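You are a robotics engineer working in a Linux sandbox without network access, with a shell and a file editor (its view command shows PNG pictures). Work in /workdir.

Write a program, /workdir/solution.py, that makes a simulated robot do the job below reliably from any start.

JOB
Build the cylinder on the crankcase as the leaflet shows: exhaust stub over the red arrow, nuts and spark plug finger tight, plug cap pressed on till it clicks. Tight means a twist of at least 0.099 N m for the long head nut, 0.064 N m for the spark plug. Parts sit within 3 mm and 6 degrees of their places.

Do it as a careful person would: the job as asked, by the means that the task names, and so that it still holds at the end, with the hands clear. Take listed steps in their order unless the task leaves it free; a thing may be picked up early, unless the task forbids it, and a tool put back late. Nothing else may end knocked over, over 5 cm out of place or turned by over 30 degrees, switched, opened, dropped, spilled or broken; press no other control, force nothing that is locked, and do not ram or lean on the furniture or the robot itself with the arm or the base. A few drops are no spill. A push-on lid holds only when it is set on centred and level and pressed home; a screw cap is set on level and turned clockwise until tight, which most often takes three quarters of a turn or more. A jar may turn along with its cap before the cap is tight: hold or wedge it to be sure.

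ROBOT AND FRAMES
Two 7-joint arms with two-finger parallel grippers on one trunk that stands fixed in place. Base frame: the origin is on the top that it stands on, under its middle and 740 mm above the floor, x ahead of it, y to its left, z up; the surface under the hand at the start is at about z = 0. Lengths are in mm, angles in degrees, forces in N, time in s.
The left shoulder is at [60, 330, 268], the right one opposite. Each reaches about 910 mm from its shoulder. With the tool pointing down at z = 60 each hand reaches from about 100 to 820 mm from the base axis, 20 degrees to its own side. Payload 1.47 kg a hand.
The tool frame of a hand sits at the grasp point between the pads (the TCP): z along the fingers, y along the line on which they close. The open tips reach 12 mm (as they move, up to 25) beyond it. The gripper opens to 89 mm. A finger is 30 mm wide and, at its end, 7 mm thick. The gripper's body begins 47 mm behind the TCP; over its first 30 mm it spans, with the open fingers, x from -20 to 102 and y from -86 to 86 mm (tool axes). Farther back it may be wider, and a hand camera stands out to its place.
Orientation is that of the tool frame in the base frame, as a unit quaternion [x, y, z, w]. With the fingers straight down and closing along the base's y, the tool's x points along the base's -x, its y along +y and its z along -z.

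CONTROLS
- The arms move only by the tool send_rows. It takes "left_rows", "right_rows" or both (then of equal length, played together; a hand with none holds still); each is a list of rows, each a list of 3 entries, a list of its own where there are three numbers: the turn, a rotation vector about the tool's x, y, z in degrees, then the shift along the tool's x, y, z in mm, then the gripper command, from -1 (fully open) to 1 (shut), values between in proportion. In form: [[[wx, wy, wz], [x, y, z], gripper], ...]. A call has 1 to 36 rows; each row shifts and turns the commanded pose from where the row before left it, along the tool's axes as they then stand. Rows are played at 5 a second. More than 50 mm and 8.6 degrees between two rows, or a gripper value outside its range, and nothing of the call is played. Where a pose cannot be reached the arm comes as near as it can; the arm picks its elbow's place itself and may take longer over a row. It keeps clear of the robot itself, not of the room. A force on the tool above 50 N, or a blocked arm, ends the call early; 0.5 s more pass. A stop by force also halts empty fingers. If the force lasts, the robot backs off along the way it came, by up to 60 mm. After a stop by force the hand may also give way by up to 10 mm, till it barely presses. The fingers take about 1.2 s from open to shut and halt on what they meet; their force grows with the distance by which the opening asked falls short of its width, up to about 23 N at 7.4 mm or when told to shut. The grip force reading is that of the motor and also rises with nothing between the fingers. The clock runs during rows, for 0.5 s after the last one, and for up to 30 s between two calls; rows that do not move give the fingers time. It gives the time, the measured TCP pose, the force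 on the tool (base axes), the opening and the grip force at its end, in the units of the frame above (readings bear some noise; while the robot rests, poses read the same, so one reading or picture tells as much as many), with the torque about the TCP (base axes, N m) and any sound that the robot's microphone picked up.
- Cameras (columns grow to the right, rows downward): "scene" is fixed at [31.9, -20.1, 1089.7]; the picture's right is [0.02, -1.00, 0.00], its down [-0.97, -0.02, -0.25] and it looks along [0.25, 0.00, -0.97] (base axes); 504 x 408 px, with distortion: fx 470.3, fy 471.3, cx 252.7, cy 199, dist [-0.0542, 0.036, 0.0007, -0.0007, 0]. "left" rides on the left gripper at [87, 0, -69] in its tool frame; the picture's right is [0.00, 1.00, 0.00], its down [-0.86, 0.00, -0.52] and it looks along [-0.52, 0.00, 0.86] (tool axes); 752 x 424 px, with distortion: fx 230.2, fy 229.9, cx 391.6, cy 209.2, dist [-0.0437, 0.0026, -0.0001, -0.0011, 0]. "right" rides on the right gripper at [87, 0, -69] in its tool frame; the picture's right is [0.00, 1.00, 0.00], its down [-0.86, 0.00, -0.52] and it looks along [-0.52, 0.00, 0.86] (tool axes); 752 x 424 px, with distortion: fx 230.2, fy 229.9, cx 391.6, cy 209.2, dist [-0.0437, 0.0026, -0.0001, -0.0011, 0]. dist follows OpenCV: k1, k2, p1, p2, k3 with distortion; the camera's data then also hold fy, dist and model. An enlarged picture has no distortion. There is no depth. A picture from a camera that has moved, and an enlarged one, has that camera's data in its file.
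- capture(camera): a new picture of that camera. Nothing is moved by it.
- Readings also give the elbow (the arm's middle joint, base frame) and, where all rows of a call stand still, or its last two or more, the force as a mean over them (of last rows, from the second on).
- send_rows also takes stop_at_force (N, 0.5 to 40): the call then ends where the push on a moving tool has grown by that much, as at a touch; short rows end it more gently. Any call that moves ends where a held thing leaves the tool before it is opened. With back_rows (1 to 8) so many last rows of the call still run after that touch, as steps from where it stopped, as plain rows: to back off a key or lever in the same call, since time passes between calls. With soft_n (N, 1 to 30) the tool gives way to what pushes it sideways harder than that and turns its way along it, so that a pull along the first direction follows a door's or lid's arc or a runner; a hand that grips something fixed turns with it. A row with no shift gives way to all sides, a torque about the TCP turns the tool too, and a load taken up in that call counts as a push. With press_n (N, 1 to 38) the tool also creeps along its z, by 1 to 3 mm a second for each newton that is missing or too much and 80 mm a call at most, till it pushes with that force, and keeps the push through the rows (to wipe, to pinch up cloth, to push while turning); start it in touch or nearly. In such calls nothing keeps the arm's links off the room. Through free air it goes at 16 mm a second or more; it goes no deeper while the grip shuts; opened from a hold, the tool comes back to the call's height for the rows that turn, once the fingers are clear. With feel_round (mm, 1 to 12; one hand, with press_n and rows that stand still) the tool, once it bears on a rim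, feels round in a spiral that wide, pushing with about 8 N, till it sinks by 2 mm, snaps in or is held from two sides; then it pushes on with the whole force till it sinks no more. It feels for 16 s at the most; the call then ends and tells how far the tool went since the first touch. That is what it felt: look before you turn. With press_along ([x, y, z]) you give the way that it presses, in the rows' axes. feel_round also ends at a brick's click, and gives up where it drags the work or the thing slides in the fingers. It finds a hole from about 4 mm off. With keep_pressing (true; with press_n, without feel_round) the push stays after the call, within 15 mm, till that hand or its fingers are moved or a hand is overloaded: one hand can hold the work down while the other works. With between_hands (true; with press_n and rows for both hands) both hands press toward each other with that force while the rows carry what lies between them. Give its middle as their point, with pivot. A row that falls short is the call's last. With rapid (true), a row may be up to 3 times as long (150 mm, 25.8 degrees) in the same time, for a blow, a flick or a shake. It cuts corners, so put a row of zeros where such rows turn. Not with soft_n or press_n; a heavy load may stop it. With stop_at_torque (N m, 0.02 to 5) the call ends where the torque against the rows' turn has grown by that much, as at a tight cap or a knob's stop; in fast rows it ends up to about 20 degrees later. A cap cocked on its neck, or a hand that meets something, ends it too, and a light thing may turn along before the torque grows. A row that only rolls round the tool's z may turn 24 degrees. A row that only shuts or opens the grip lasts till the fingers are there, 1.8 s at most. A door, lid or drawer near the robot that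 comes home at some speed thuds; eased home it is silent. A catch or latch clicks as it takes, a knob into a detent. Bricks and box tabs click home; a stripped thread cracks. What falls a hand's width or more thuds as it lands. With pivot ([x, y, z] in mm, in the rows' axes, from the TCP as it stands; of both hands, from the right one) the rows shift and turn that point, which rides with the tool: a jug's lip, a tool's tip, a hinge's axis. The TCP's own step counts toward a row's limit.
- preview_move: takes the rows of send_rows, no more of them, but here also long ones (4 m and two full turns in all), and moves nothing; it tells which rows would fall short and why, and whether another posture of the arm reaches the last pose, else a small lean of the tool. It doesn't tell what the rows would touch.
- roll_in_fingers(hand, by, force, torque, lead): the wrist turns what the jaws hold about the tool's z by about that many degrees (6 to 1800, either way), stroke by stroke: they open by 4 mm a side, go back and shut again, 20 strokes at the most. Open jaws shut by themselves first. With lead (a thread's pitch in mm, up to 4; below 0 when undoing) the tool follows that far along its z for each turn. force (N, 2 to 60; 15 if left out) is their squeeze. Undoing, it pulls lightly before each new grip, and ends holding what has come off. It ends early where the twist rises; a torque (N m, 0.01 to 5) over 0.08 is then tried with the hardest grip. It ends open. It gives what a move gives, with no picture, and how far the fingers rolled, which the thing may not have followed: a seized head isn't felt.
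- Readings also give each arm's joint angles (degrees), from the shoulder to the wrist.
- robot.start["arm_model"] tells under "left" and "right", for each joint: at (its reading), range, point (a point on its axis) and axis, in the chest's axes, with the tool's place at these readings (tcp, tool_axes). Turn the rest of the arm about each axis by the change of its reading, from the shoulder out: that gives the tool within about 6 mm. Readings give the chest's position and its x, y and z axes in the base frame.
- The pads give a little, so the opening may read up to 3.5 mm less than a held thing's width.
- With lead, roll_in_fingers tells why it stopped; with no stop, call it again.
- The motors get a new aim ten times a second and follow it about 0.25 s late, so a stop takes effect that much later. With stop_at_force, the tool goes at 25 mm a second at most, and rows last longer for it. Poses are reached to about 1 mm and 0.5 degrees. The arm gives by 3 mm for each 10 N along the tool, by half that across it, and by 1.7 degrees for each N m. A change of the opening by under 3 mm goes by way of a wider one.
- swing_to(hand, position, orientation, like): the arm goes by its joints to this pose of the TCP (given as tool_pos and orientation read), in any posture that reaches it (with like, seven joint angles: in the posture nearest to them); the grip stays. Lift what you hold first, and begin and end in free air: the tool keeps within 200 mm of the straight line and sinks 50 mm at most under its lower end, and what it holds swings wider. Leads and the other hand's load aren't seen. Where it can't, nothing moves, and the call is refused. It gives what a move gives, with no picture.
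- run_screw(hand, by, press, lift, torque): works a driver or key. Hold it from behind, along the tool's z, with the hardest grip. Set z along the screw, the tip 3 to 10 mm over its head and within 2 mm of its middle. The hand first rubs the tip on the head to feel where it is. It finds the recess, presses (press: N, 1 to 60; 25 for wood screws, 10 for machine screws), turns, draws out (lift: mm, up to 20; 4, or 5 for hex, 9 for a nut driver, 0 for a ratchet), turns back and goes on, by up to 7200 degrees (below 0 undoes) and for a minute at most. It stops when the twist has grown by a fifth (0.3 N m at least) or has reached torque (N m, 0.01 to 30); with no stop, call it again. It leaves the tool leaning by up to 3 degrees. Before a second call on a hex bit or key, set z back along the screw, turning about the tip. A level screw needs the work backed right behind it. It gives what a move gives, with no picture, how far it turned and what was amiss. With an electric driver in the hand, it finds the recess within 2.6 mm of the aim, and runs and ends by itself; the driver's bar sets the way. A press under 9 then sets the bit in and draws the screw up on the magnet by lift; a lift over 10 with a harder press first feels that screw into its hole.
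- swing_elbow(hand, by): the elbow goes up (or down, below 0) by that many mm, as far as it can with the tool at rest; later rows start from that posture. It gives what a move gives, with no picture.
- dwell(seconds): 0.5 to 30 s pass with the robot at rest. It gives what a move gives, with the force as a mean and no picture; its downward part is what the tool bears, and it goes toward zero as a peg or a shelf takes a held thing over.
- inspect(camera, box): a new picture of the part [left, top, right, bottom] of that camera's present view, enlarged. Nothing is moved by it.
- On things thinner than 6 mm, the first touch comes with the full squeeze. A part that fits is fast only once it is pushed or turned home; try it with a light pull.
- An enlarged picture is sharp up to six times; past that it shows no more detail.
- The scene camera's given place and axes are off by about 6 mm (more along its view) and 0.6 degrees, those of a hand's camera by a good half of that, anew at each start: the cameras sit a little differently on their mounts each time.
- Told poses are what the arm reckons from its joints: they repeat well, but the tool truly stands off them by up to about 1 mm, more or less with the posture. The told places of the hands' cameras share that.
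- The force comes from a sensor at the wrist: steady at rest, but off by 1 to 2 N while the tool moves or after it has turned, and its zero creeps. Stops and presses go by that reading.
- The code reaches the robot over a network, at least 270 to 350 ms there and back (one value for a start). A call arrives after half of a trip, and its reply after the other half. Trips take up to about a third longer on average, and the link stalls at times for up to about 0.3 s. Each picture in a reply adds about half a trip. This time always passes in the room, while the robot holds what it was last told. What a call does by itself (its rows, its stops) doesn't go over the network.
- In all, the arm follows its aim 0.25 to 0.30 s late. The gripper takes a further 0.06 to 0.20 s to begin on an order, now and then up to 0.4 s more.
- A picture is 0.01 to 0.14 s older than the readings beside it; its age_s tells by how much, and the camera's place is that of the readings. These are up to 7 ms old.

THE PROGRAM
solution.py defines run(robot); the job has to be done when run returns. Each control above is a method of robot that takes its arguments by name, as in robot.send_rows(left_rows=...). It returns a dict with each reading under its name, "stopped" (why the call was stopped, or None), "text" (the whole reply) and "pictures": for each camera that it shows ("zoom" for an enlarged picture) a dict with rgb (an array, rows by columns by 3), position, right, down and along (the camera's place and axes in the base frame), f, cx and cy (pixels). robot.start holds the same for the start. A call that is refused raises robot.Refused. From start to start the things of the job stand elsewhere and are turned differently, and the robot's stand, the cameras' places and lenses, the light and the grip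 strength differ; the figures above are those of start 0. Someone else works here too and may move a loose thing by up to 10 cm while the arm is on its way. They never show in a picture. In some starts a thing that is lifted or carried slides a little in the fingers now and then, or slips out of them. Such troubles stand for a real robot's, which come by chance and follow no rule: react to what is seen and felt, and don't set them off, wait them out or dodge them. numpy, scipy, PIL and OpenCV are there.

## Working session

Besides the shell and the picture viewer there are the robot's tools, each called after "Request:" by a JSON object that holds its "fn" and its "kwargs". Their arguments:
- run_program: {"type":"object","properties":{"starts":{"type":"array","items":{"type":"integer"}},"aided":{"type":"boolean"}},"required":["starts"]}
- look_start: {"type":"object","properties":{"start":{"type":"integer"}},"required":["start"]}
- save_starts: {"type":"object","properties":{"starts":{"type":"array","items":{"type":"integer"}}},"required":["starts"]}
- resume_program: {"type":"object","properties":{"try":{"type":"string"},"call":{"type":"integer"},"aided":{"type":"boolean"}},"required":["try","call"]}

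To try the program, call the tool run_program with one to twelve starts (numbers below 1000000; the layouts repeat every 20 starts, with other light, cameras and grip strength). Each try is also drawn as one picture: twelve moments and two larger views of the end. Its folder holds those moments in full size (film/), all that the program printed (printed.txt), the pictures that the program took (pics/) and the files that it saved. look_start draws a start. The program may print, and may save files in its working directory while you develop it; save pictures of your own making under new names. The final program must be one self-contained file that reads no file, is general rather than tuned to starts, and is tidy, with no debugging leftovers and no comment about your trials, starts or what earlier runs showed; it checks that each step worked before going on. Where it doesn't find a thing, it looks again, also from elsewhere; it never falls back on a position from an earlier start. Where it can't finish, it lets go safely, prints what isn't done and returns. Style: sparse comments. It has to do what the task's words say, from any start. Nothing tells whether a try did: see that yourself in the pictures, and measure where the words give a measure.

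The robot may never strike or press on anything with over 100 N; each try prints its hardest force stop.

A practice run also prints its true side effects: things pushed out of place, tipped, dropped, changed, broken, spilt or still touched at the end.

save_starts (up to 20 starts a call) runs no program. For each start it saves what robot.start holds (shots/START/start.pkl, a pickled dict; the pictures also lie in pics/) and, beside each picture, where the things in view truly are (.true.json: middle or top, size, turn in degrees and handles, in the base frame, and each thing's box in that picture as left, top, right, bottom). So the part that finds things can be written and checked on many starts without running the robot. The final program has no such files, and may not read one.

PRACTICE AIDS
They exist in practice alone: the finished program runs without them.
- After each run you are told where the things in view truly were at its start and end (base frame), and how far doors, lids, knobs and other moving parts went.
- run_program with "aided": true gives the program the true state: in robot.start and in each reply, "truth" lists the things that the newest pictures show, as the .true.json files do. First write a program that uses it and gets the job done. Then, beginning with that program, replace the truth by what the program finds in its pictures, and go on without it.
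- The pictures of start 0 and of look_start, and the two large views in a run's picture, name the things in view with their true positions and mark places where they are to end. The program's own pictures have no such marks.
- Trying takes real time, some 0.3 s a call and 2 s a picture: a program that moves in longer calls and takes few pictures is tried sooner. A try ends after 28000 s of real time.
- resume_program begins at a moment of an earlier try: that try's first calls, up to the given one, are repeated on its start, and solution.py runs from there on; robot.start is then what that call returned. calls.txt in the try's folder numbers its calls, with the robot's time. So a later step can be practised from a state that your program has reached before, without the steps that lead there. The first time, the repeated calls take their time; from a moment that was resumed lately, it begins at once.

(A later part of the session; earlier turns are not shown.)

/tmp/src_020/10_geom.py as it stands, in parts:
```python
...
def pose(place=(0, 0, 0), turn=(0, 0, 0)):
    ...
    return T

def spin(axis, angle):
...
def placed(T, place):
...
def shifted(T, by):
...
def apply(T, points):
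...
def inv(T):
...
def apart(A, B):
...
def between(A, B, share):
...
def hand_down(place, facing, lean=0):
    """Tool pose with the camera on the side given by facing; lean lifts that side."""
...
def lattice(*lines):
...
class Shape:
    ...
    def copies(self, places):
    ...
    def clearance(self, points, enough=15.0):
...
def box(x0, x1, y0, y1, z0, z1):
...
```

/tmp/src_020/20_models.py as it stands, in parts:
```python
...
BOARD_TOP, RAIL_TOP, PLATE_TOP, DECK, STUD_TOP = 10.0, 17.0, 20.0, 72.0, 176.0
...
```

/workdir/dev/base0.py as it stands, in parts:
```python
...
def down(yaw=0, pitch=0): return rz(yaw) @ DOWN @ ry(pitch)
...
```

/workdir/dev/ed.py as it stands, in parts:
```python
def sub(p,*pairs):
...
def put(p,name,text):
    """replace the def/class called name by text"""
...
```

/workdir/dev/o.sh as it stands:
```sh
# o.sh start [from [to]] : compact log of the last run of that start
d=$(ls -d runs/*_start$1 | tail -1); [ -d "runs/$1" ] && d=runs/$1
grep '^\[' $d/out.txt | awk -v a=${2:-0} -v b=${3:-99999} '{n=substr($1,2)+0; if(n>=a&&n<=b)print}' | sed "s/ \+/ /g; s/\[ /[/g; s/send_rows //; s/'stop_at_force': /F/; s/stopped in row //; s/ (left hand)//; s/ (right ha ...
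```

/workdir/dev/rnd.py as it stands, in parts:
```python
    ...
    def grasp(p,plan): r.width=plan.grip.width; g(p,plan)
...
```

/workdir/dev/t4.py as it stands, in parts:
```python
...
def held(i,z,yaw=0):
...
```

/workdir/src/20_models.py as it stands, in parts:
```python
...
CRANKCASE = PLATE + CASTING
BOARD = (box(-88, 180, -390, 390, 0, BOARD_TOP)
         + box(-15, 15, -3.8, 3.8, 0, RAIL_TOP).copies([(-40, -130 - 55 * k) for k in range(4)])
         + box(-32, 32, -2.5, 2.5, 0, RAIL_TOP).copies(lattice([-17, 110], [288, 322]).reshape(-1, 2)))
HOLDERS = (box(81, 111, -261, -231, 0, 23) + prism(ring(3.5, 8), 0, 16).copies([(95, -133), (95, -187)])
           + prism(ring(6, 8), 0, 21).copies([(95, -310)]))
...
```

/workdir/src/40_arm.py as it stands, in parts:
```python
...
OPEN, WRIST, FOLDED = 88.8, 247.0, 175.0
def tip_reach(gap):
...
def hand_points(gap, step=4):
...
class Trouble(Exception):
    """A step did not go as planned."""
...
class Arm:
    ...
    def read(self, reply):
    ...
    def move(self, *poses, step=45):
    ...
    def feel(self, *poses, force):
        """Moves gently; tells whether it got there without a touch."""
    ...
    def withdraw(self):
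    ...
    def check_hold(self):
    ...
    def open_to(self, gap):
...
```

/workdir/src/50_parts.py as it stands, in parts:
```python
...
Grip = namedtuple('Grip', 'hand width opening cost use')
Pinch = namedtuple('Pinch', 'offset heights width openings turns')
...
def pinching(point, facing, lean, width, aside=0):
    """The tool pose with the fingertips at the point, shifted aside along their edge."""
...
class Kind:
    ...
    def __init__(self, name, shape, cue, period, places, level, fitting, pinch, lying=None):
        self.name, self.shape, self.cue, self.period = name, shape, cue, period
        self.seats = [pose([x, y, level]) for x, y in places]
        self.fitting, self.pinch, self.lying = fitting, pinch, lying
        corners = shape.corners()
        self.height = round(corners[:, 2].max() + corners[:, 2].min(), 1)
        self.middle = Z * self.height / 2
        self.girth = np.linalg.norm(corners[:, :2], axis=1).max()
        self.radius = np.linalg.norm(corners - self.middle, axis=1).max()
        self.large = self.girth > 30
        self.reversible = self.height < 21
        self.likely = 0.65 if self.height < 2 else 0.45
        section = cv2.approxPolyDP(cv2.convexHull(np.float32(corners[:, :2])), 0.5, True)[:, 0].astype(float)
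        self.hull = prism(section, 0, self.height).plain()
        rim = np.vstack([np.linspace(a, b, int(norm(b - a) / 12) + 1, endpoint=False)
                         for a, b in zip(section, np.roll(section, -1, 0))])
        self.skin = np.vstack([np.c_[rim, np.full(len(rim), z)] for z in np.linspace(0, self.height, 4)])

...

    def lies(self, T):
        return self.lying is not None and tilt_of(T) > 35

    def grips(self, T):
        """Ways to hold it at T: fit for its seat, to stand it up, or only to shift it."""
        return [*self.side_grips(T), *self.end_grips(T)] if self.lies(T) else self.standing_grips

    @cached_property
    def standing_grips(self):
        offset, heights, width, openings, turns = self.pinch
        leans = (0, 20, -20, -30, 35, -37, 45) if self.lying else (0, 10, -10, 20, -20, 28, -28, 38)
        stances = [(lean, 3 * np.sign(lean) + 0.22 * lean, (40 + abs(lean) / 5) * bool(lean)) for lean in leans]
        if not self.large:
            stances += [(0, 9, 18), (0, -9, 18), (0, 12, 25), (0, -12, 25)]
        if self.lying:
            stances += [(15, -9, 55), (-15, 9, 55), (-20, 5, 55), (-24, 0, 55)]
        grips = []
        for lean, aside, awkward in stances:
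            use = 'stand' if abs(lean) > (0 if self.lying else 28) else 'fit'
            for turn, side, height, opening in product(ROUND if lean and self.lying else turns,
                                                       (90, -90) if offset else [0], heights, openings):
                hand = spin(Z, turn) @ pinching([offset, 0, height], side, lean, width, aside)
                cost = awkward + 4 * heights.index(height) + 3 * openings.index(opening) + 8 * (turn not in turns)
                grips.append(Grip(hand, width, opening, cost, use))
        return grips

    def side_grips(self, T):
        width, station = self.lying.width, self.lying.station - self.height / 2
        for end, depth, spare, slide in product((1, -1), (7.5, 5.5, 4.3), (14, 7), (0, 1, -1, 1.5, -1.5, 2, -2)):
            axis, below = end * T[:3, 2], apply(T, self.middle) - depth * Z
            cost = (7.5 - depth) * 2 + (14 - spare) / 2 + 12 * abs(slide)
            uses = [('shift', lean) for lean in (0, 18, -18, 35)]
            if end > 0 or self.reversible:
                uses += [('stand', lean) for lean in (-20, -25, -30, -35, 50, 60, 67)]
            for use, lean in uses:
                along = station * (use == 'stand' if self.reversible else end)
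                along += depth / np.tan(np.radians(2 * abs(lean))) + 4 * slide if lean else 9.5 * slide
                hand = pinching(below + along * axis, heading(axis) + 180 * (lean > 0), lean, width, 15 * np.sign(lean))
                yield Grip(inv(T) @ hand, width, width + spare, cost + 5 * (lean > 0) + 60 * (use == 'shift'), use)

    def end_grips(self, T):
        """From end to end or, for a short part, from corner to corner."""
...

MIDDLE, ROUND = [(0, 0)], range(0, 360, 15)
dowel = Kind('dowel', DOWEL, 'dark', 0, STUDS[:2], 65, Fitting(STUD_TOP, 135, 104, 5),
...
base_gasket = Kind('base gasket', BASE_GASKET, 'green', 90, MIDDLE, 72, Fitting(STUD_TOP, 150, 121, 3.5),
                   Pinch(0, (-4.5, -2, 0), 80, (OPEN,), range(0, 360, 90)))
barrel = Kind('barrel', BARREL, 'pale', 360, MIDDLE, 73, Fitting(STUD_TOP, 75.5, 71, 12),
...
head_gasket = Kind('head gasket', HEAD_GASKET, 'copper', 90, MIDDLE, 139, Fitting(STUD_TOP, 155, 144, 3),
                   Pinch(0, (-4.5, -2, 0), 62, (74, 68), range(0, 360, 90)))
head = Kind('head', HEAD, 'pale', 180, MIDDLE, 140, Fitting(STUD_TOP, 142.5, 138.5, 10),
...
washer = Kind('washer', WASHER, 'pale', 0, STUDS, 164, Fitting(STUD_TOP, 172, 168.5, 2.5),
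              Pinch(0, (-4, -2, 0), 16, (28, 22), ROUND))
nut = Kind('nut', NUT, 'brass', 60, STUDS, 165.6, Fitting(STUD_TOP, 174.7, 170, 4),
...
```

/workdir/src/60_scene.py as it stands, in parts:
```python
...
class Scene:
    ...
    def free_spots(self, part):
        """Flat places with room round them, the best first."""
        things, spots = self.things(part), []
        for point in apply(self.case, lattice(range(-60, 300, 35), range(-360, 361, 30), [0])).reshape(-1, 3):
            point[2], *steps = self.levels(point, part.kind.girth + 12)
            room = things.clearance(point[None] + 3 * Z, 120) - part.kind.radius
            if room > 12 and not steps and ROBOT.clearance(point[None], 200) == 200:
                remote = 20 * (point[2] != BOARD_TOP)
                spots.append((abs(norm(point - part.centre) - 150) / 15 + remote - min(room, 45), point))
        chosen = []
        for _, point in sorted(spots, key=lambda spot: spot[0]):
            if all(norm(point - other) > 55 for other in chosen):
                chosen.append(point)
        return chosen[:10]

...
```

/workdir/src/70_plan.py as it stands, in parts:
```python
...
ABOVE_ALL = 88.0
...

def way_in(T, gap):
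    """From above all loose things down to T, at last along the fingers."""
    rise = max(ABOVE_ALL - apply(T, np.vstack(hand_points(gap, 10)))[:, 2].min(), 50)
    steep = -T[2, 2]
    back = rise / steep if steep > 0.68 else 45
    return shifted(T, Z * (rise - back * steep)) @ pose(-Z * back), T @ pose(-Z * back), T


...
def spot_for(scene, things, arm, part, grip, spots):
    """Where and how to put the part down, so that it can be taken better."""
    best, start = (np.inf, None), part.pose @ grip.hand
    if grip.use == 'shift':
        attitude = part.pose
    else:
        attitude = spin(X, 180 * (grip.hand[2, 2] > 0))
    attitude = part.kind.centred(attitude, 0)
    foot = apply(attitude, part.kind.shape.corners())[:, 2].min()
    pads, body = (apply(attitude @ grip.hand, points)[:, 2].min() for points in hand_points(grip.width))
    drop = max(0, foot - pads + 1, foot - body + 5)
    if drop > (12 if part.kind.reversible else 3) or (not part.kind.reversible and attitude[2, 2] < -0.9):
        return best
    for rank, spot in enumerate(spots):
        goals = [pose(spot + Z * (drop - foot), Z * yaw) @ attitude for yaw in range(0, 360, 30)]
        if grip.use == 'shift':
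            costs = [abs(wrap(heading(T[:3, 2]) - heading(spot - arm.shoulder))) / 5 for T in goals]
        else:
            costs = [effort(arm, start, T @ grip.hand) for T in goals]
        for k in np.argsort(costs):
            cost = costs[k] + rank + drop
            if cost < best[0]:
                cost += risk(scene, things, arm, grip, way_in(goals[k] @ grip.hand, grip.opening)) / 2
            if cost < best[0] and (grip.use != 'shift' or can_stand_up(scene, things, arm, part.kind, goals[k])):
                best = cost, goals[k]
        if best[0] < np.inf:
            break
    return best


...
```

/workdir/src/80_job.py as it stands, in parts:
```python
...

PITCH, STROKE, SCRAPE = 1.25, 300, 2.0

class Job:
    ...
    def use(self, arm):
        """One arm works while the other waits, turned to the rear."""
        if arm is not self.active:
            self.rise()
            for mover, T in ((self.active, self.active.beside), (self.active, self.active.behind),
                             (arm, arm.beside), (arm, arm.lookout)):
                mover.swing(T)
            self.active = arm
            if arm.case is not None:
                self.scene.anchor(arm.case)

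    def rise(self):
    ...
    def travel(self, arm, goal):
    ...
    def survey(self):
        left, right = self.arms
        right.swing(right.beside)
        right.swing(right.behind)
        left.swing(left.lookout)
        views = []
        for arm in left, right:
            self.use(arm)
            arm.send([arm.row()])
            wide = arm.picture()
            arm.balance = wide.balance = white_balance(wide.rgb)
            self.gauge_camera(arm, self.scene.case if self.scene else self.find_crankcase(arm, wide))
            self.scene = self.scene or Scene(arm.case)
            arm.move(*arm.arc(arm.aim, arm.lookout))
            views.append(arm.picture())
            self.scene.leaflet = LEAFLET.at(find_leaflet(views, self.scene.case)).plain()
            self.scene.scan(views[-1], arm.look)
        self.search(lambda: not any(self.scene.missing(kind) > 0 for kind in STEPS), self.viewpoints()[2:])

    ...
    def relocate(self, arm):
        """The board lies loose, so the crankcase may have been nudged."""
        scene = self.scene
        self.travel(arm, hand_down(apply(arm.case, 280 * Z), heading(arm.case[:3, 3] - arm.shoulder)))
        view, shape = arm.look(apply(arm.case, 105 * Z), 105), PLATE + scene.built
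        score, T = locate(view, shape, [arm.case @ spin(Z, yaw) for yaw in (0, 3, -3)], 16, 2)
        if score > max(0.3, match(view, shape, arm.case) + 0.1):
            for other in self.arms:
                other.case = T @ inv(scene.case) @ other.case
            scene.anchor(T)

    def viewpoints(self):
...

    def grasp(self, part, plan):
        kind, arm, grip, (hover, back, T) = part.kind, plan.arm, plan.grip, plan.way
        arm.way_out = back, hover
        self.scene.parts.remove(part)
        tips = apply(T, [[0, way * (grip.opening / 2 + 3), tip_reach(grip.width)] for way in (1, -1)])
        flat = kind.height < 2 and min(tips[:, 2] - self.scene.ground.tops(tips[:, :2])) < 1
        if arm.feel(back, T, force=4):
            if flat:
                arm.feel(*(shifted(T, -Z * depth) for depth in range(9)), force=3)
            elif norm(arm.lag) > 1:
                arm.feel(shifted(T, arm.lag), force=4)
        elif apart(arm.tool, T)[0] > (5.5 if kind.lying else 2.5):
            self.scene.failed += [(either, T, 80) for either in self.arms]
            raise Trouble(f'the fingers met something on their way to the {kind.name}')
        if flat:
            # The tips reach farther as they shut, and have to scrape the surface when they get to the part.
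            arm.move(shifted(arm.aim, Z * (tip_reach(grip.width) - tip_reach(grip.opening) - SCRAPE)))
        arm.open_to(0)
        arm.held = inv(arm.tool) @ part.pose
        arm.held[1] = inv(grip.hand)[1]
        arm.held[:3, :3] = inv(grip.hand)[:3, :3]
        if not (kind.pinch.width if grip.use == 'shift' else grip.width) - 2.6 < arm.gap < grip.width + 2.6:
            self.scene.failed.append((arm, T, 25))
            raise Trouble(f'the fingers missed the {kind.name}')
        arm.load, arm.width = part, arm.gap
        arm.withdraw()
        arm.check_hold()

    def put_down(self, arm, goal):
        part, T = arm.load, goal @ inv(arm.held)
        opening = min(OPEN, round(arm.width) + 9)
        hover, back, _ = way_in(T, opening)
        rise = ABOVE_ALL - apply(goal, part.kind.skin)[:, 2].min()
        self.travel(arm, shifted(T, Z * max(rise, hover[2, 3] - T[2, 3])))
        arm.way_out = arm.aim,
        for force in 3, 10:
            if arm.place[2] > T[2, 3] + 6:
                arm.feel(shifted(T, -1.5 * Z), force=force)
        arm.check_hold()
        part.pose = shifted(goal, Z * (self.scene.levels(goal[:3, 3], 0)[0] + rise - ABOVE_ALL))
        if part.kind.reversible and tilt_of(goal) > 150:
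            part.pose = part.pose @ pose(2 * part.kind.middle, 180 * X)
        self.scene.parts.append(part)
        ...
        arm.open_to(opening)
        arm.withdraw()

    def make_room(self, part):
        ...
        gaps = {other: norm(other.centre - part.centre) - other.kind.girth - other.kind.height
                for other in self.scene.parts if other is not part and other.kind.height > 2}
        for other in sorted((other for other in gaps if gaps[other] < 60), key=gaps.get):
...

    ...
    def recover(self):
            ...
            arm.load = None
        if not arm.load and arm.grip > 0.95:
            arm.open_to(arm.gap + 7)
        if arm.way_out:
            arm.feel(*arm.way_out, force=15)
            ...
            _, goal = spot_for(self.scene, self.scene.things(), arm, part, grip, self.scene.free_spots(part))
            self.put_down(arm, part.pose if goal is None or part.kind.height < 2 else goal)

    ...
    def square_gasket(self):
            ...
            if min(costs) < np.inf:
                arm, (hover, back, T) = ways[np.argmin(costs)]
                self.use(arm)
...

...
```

```bash
cd /workdir; W=170 sh dev/o.sh 130 | tail -5; cat > /tmp/e.py <<'E'
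exec(open('dev/ed.py').read())
sub('20','''BOARD = (box(-88, 180, -390, 390, 0, BOARD_TOP)
         + box(-15, 15, -3.8, 3.8, 0, RAIL_TOP).copies([(-40, -130 - 55 * k) for k in range(4)])
         + box(-32, 32, -2.5, 2.5, 0, RAIL_TOP).copies(lattice([-17, 110], [288, 322]).reshape(-1, 2)))
''','''WASHER_RESTS, GASKET_RESTS = [(-40, -130 - 55 * k) for k in range(4)], [(-17, 305), (110, 305)]
BOARD = (box(-88, 180, -390, 390, 0, BOARD_TOP) + box(-15, 15, -3.8, 3.8, 0, RAIL_TOP).copies(WASHER_RESTS)
         + box(-32, 32, -2.5, 2.5, 0, RAIL_TOP).copies([(0, 17), (0, -17)]).copies(GASKET_RESTS))
''')
sub('50','''        self.large = self.girth > 30
        self.reversible = self.height < 21
        self.likely = 0.65 if self.height < 2 else 0.45
''','''        self.large, self.thin, self.reversible = self.girth > 30, self.height < 2, self.height < 21
        self.likely = 0.65 if self.thin else 0.45
''','''        """Ways to hold it at T: fit for its seat, to stand it up, or only to shift it."""
        return [*self.side_grips(T), *self.end_grips(T)] if self.lies(T) else self.standing_grips
''','''        """Ways to hold it at T: fit for its seat, to stand it up, only to shift it, or to scoop it up."""
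        return [*self.side_grips(T), *self.end_grips(T)] if self.lies(T) else self.standing_grips + self.scoops
''','''            stances += [(15, -9, 55), (-15, 9, 55), (-20, 5, 55), (-24, 0, 55)]
''','''            stances += [(15, -9, 55), (-15, 9, 55), (-20, 5, 55), (-24, 0, 55)]
        if self.thin:
            stances += [(30, 14, 55), (-30, -14, 55)]
''','''    def side_grips(self, T):
''','''    @cached_property
    def scoops(self):
        """The pads end short of the fingertips; only their corners get at a thin part that lies flat."""
        _, _, width, openings, turns = self.pinch
        return [Grip(pinching(Z * height, turn, lean, width, 15 * np.sign(lean)), width, openings[0],
                     70 + 2 * abs(abs(lean) - 45) + 10 * height, 'scoop')
                for turn, lean, height in product(turns, SCOOP, (0, 1.5)) if self.thin]

    def side_grips(self, T):
''','MIDDLE, ROUND = ','SCOOP = 45, 55, 35, -35\nMIDDLE, ROUND = ',
'Pinch(0, (-4.5, -2, 0), 80','Pinch(0, (-4.5, -2.8), 80','Pinch(0, (-4.5, -2, 0), 62','Pinch(0, (-4.5, -2.8), 62','Pinch(0, (-4, -2, 0), 16','Pinch(0, (-4, -2.8), 16')
sub('60','''        """Flat places with room round them, the best first."""
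        things, spots = self.things(part), []
''','''        """Flat places with room round them, the best first; for a thin part, the empty rests."""
        things, spots = self.things(part), []
        if part.kind.thin:
            rests = apply(self.case, [[x, y, RAIL_TOP] for x, y in (GASKET_RESTS if part.kind.large else WASHER_RESTS)])
            return [point for point in rests if things.clearance(point[None], 60) > 0.8 * part.kind.girth]
''')
put('70','way_in','''def way_in(T, gap):
    """From above all loose things to T: along the fingers, and at last straight down."""
    rise = max(ABOVE_ALL - apply(T, np.vstack(hand_points(gap, 10)))[:, 2].min(), 50)
    steep = -T[2, 2]
    back = (rise - 15) / steep if steep > 0.68 else 45
    return shifted(T, Z * (rise - back * steep)) @ pose(-Z * back), shifted(T, 15 * Z), T
''')
sub('70','''        goals = [pose(spot + Z * (drop - foot), Z * yaw) @ attitude for yaw in range(0, 360, 30)]
''','''        goals = [placed(scene.case, spot + Z * (drop - foot)) @ spin(Z, yaw) @ attitude
                 for yaw in range(0, 360, 90 if part.kind.period == 90 else 30)]
''')
put('80','grasp','''    def grasp(self, part, plan):
        kind, arm, grip, (hover, above, T) = part.kind, plan.arm, plan.grip, plan.way
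        arm.way_out = above, hover
        self.scene.parts.remove(part)
        went = arm.feel(above, force=4) and arm.feel(shifted(T, arm.lag), force=4)
        if not went and apart(arm.tool, T)[0] > (5.5 if kind.lying else 2.5):
            self.scene.failed += [(either, T, 80) for either in self.arms]
            raise Trouble(f'the fingers met something on their way to the {kind.name}')
        if grip.use == 'scoop':
            # The tips reach farther as they shut, and have to scrape the surface when they get to the part.
            arm.feel(*(shifted(arm.aim, -Z * depth) for depth in range(8)), force=3)
            arm.move(shifted(arm.aim, Z * (T[2, 2] * (tip_reach(grip.opening) - tip_reach(grip.width)) - SCRAPE)))
        elif went and apart(arm.tool, T)[0] > 1:
            arm.feel(shifted(T, arm.lag), force=4)
        arm.open_to(grip.width - SQUEEZE if grip.use == 'scoop' else 0)
        arm.held = inv(arm.tool) @ part.pose
        arm.held[1] = inv(grip.hand)[1]
        arm.held[:3, :3] = inv(grip.hand)[:3, :3]
        if not (kind.pinch.width if grip.use == 'shift' else grip.width) - 2.6 < arm.gap < grip.width + 2.6:
            self.scene.failed.append((arm, T, 25))
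            raise Trouble(f'the fingers missed the {kind.name}')
        arm.load, arm.width = part, arm.gap
        arm.withdraw()
        arm.check_hold()
''')
sub('80','PITCH, STROKE, SCRAPE = 1.25, 300, 2.0','PITCH, STROKE, SCRAPE, SQUEEZE = 1.25, 300, 2.0, 6',
'''            if arm.case is not None:
                self.scene.anchor(arm.case)
''','''            self.anchor()

    def anchor(self):
        """The scene takes its place from what the working arm has seen, and its turn from both."""
        cases = [arm.case for arm in self.arms if arm.case is not None]
        if len(cases) == 2:
            self.scene.anchor(placed(between(*cases, 0.5), self.active.case[:3, 3]))
''','''            self.scene = self.scene or Scene(arm.case)
''','''            self.scene = self.scene or Scene(arm.case)
            self.anchor()
''','''            for other in self.arms:
                other.case = T @ inv(scene.case) @ other.case
            scene.anchor(T)
''','''            nudge = T @ inv(arm.case)
            for either in self.arms:
                either.case = nudge @ either.case
            self.anchor()
''','''        scene = self.scene
        self.travel(arm, hand_down(apply(arm.case, 280''','''        self.travel(arm, hand_down(apply(arm.case, 280''','PLATE + scene.built','PLATE + self.scene.built',
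'''        if not arm.load and arm.grip > 0.95:
            arm.open_to(arm.gap + 7)
''','''        if not arm.load and OPEN * (1 - arm.grip) / 2 < max(arm.gap - 1.5, 1):
            arm.open_to(arm.gap + 7)
''','part.pose if goal is None or part.kind.height < 2 else goal','part.pose if goal is None else goal',
'other is not part and other.kind.height > 2','other is not part and not other.kind.thin',
'''        hover, back, _ = way_in(T, opening)
''','''        hover = way_in(T, opening)[0]
''','arm, (hover, back, T) = ways','arm, (hover, above, T) = ways','''                arm.way_out = back, hover
                if arm.feel(back, T''','''                arm.way_out = above, hover
                if arm.feel(above, T''')
E
python3 /tmp/e.py; cat dev/all.sh dev/rnd.py
```

```text
[13 33s] plan left fit 4.44 [409.2 345.4 32.9] y-0 open 74 -> [299.6 40.3 154.9] y-90
[17 43s] grasped 61.9 [-0.1 0. 0.2] [8.7 -11.6 -11.5 151.5 -4.3 39.8 0.3]
[18 47s] > {} [10: the held thing left the tool] [556.5 370.3 106.5] [-0.2 0.6 -0.4] 4.4
[18 47s] Traceback (most recent call last):
[18 47s] end real 63
cd /workdir; (python3 dev/mock.py 0 1 2 3 4 5 6 7 8 9 > /tmp/m1.txt 2>&1 & python3 dev/mock.py 10 11 12 13 14 15 16 17 18 19 > /tmp/m2.txt 2>&1; wait; cat /tmp/m1.txt /tmp/m2.txt | sed 's/no hand can get at the/NOGRASP/g; s/wash://g; s/dowe:/d:/g; s/gask:/g:/g; s/nut:/n:/g')
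# rnd.py seed count mode(move|drop): one part put somewhere else, can it be taken?
import sys; A=sys.argv; sys.argv=A[:1]; __name__='x'
src=open('/workdir/dev/t8.py').read().replace("import sys; A=sys.argv; sys.argv=A[:1]",""); exec(src)
def case_(seed,mode):
    rng=np.random.default_rng(seed); n=int(rng.integers(20)); r=Mock(n); j=r.job=Job(r); sc=j.scene=layout(n)
    for a in j.arms: a.case=sc.case
    part=sc.parts[rng.integers(len(sc.parts))]; k=part.kind
    for kk in STEPS[:STEPS.index(k)]:
        sc.parts=[p for p in sc.parts if p.kind is not kk]; [sc.add(kk,s) for s in kk.seats]
    sc.parts=[p for p in sc.parts if p.kind is not k or p is part]; th=sc.things(part); c0=part.centre
    for _ in range(300):
        d=apply(spin(Z,rng.uniform(0,360)),X*rng.uniform(20,100)); c=c0+d; R=pointed(part.pose) if not k.lies(part.pose) else spin(Z,heading(part.pose[:3,2]))@spin(Y,k.lying.tilts[0])
        if mode=='drop':
            c=c+(sc.case[:3,3]-c0)*rng.uniform(); R=spin(Z,rng.uniform(0,360))@spin(X,k.lying.tilts[0] if k.lying else 0)
        T=k.centred(R,c); pts=apply(T,k.skin); lv=np.unique(sc.ground.tops(pts[:,:2]))
        T=k.centred(R,[*c[:2],lv[0]+(k.lying.height if k.lies(R) else k.height/2)])
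        if len(lv)==1 and len(sc.levels(c,k.girth*.7))==1 and th.clearance(apply(T,k.skin))>(8 if mode=='move' else 0): break
    else: return None
    part.pose=T; return n,r,j,sc,part
if len(A)>4:
    n,r,j,sc,part=case_(int(A[1]),A[3]); report(sc,j,part)
else:
  bad=tot=0
  for seed in range(int(A[1]),int(A[1])+int(A[2])):
    c=case_(seed,A[3])
    if not c: continue
    n,r,j,sc,part=c; where=(part.centre.round(),(part.centre-sc.case[:3,3]).round()[:2],round(heading(part.pose[:3,2])) if part.kind.lies(part.pose) else '')
    j.arms[0].swing(j.arms[0].lookout); j.use(j.arms[1]); j.search=j.examine=lambda *a:None; g=j.grasp
    def grasp(p,plan): r.width=plan.grip.width; g(p,plan)
    j.grasp=grasp; tot+=1
    try: j.take(part.kind,part.kind.seats[0])
    except Trouble as e: bad+=1; print(seed,n,part.kind.name,*where,str(e)[:22],flush=True)
  print(A[3],bad,'of',tot)
```

```bash
cd /workdir && cat dev/all.sh && (sh dev/all.sh > /tmp/all.txt 2>&1 &) ; wc -l src/*.py
```

```text
cd /workdir; (python3 dev/mock.py 0 1 2 3 4 5 6 7 8 9 > /tmp/m1.txt 2>&1 & python3 dev/mock.py 10 11 12 13 14 15 16 17 18 19 > /tmp/m2.txt 2>&1; wait; cat /tmp/m1.txt /tmp/m2.txt | sed 's/no hand can get at the/NOGRASP/g; s/wash://g; s/dowe:/d:/g; s/gask:/g:/g; s/nut:/n:/g')
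  242 src/10_geom.py
   70 src/20_models.py
  256 src/30_vision.py
  255 src/40_arm.py
  147 src/50_parts.py
  173 src/60_scene.py
  171 src/70_plan.py
  507 src/80_job.py
 1821 total
```

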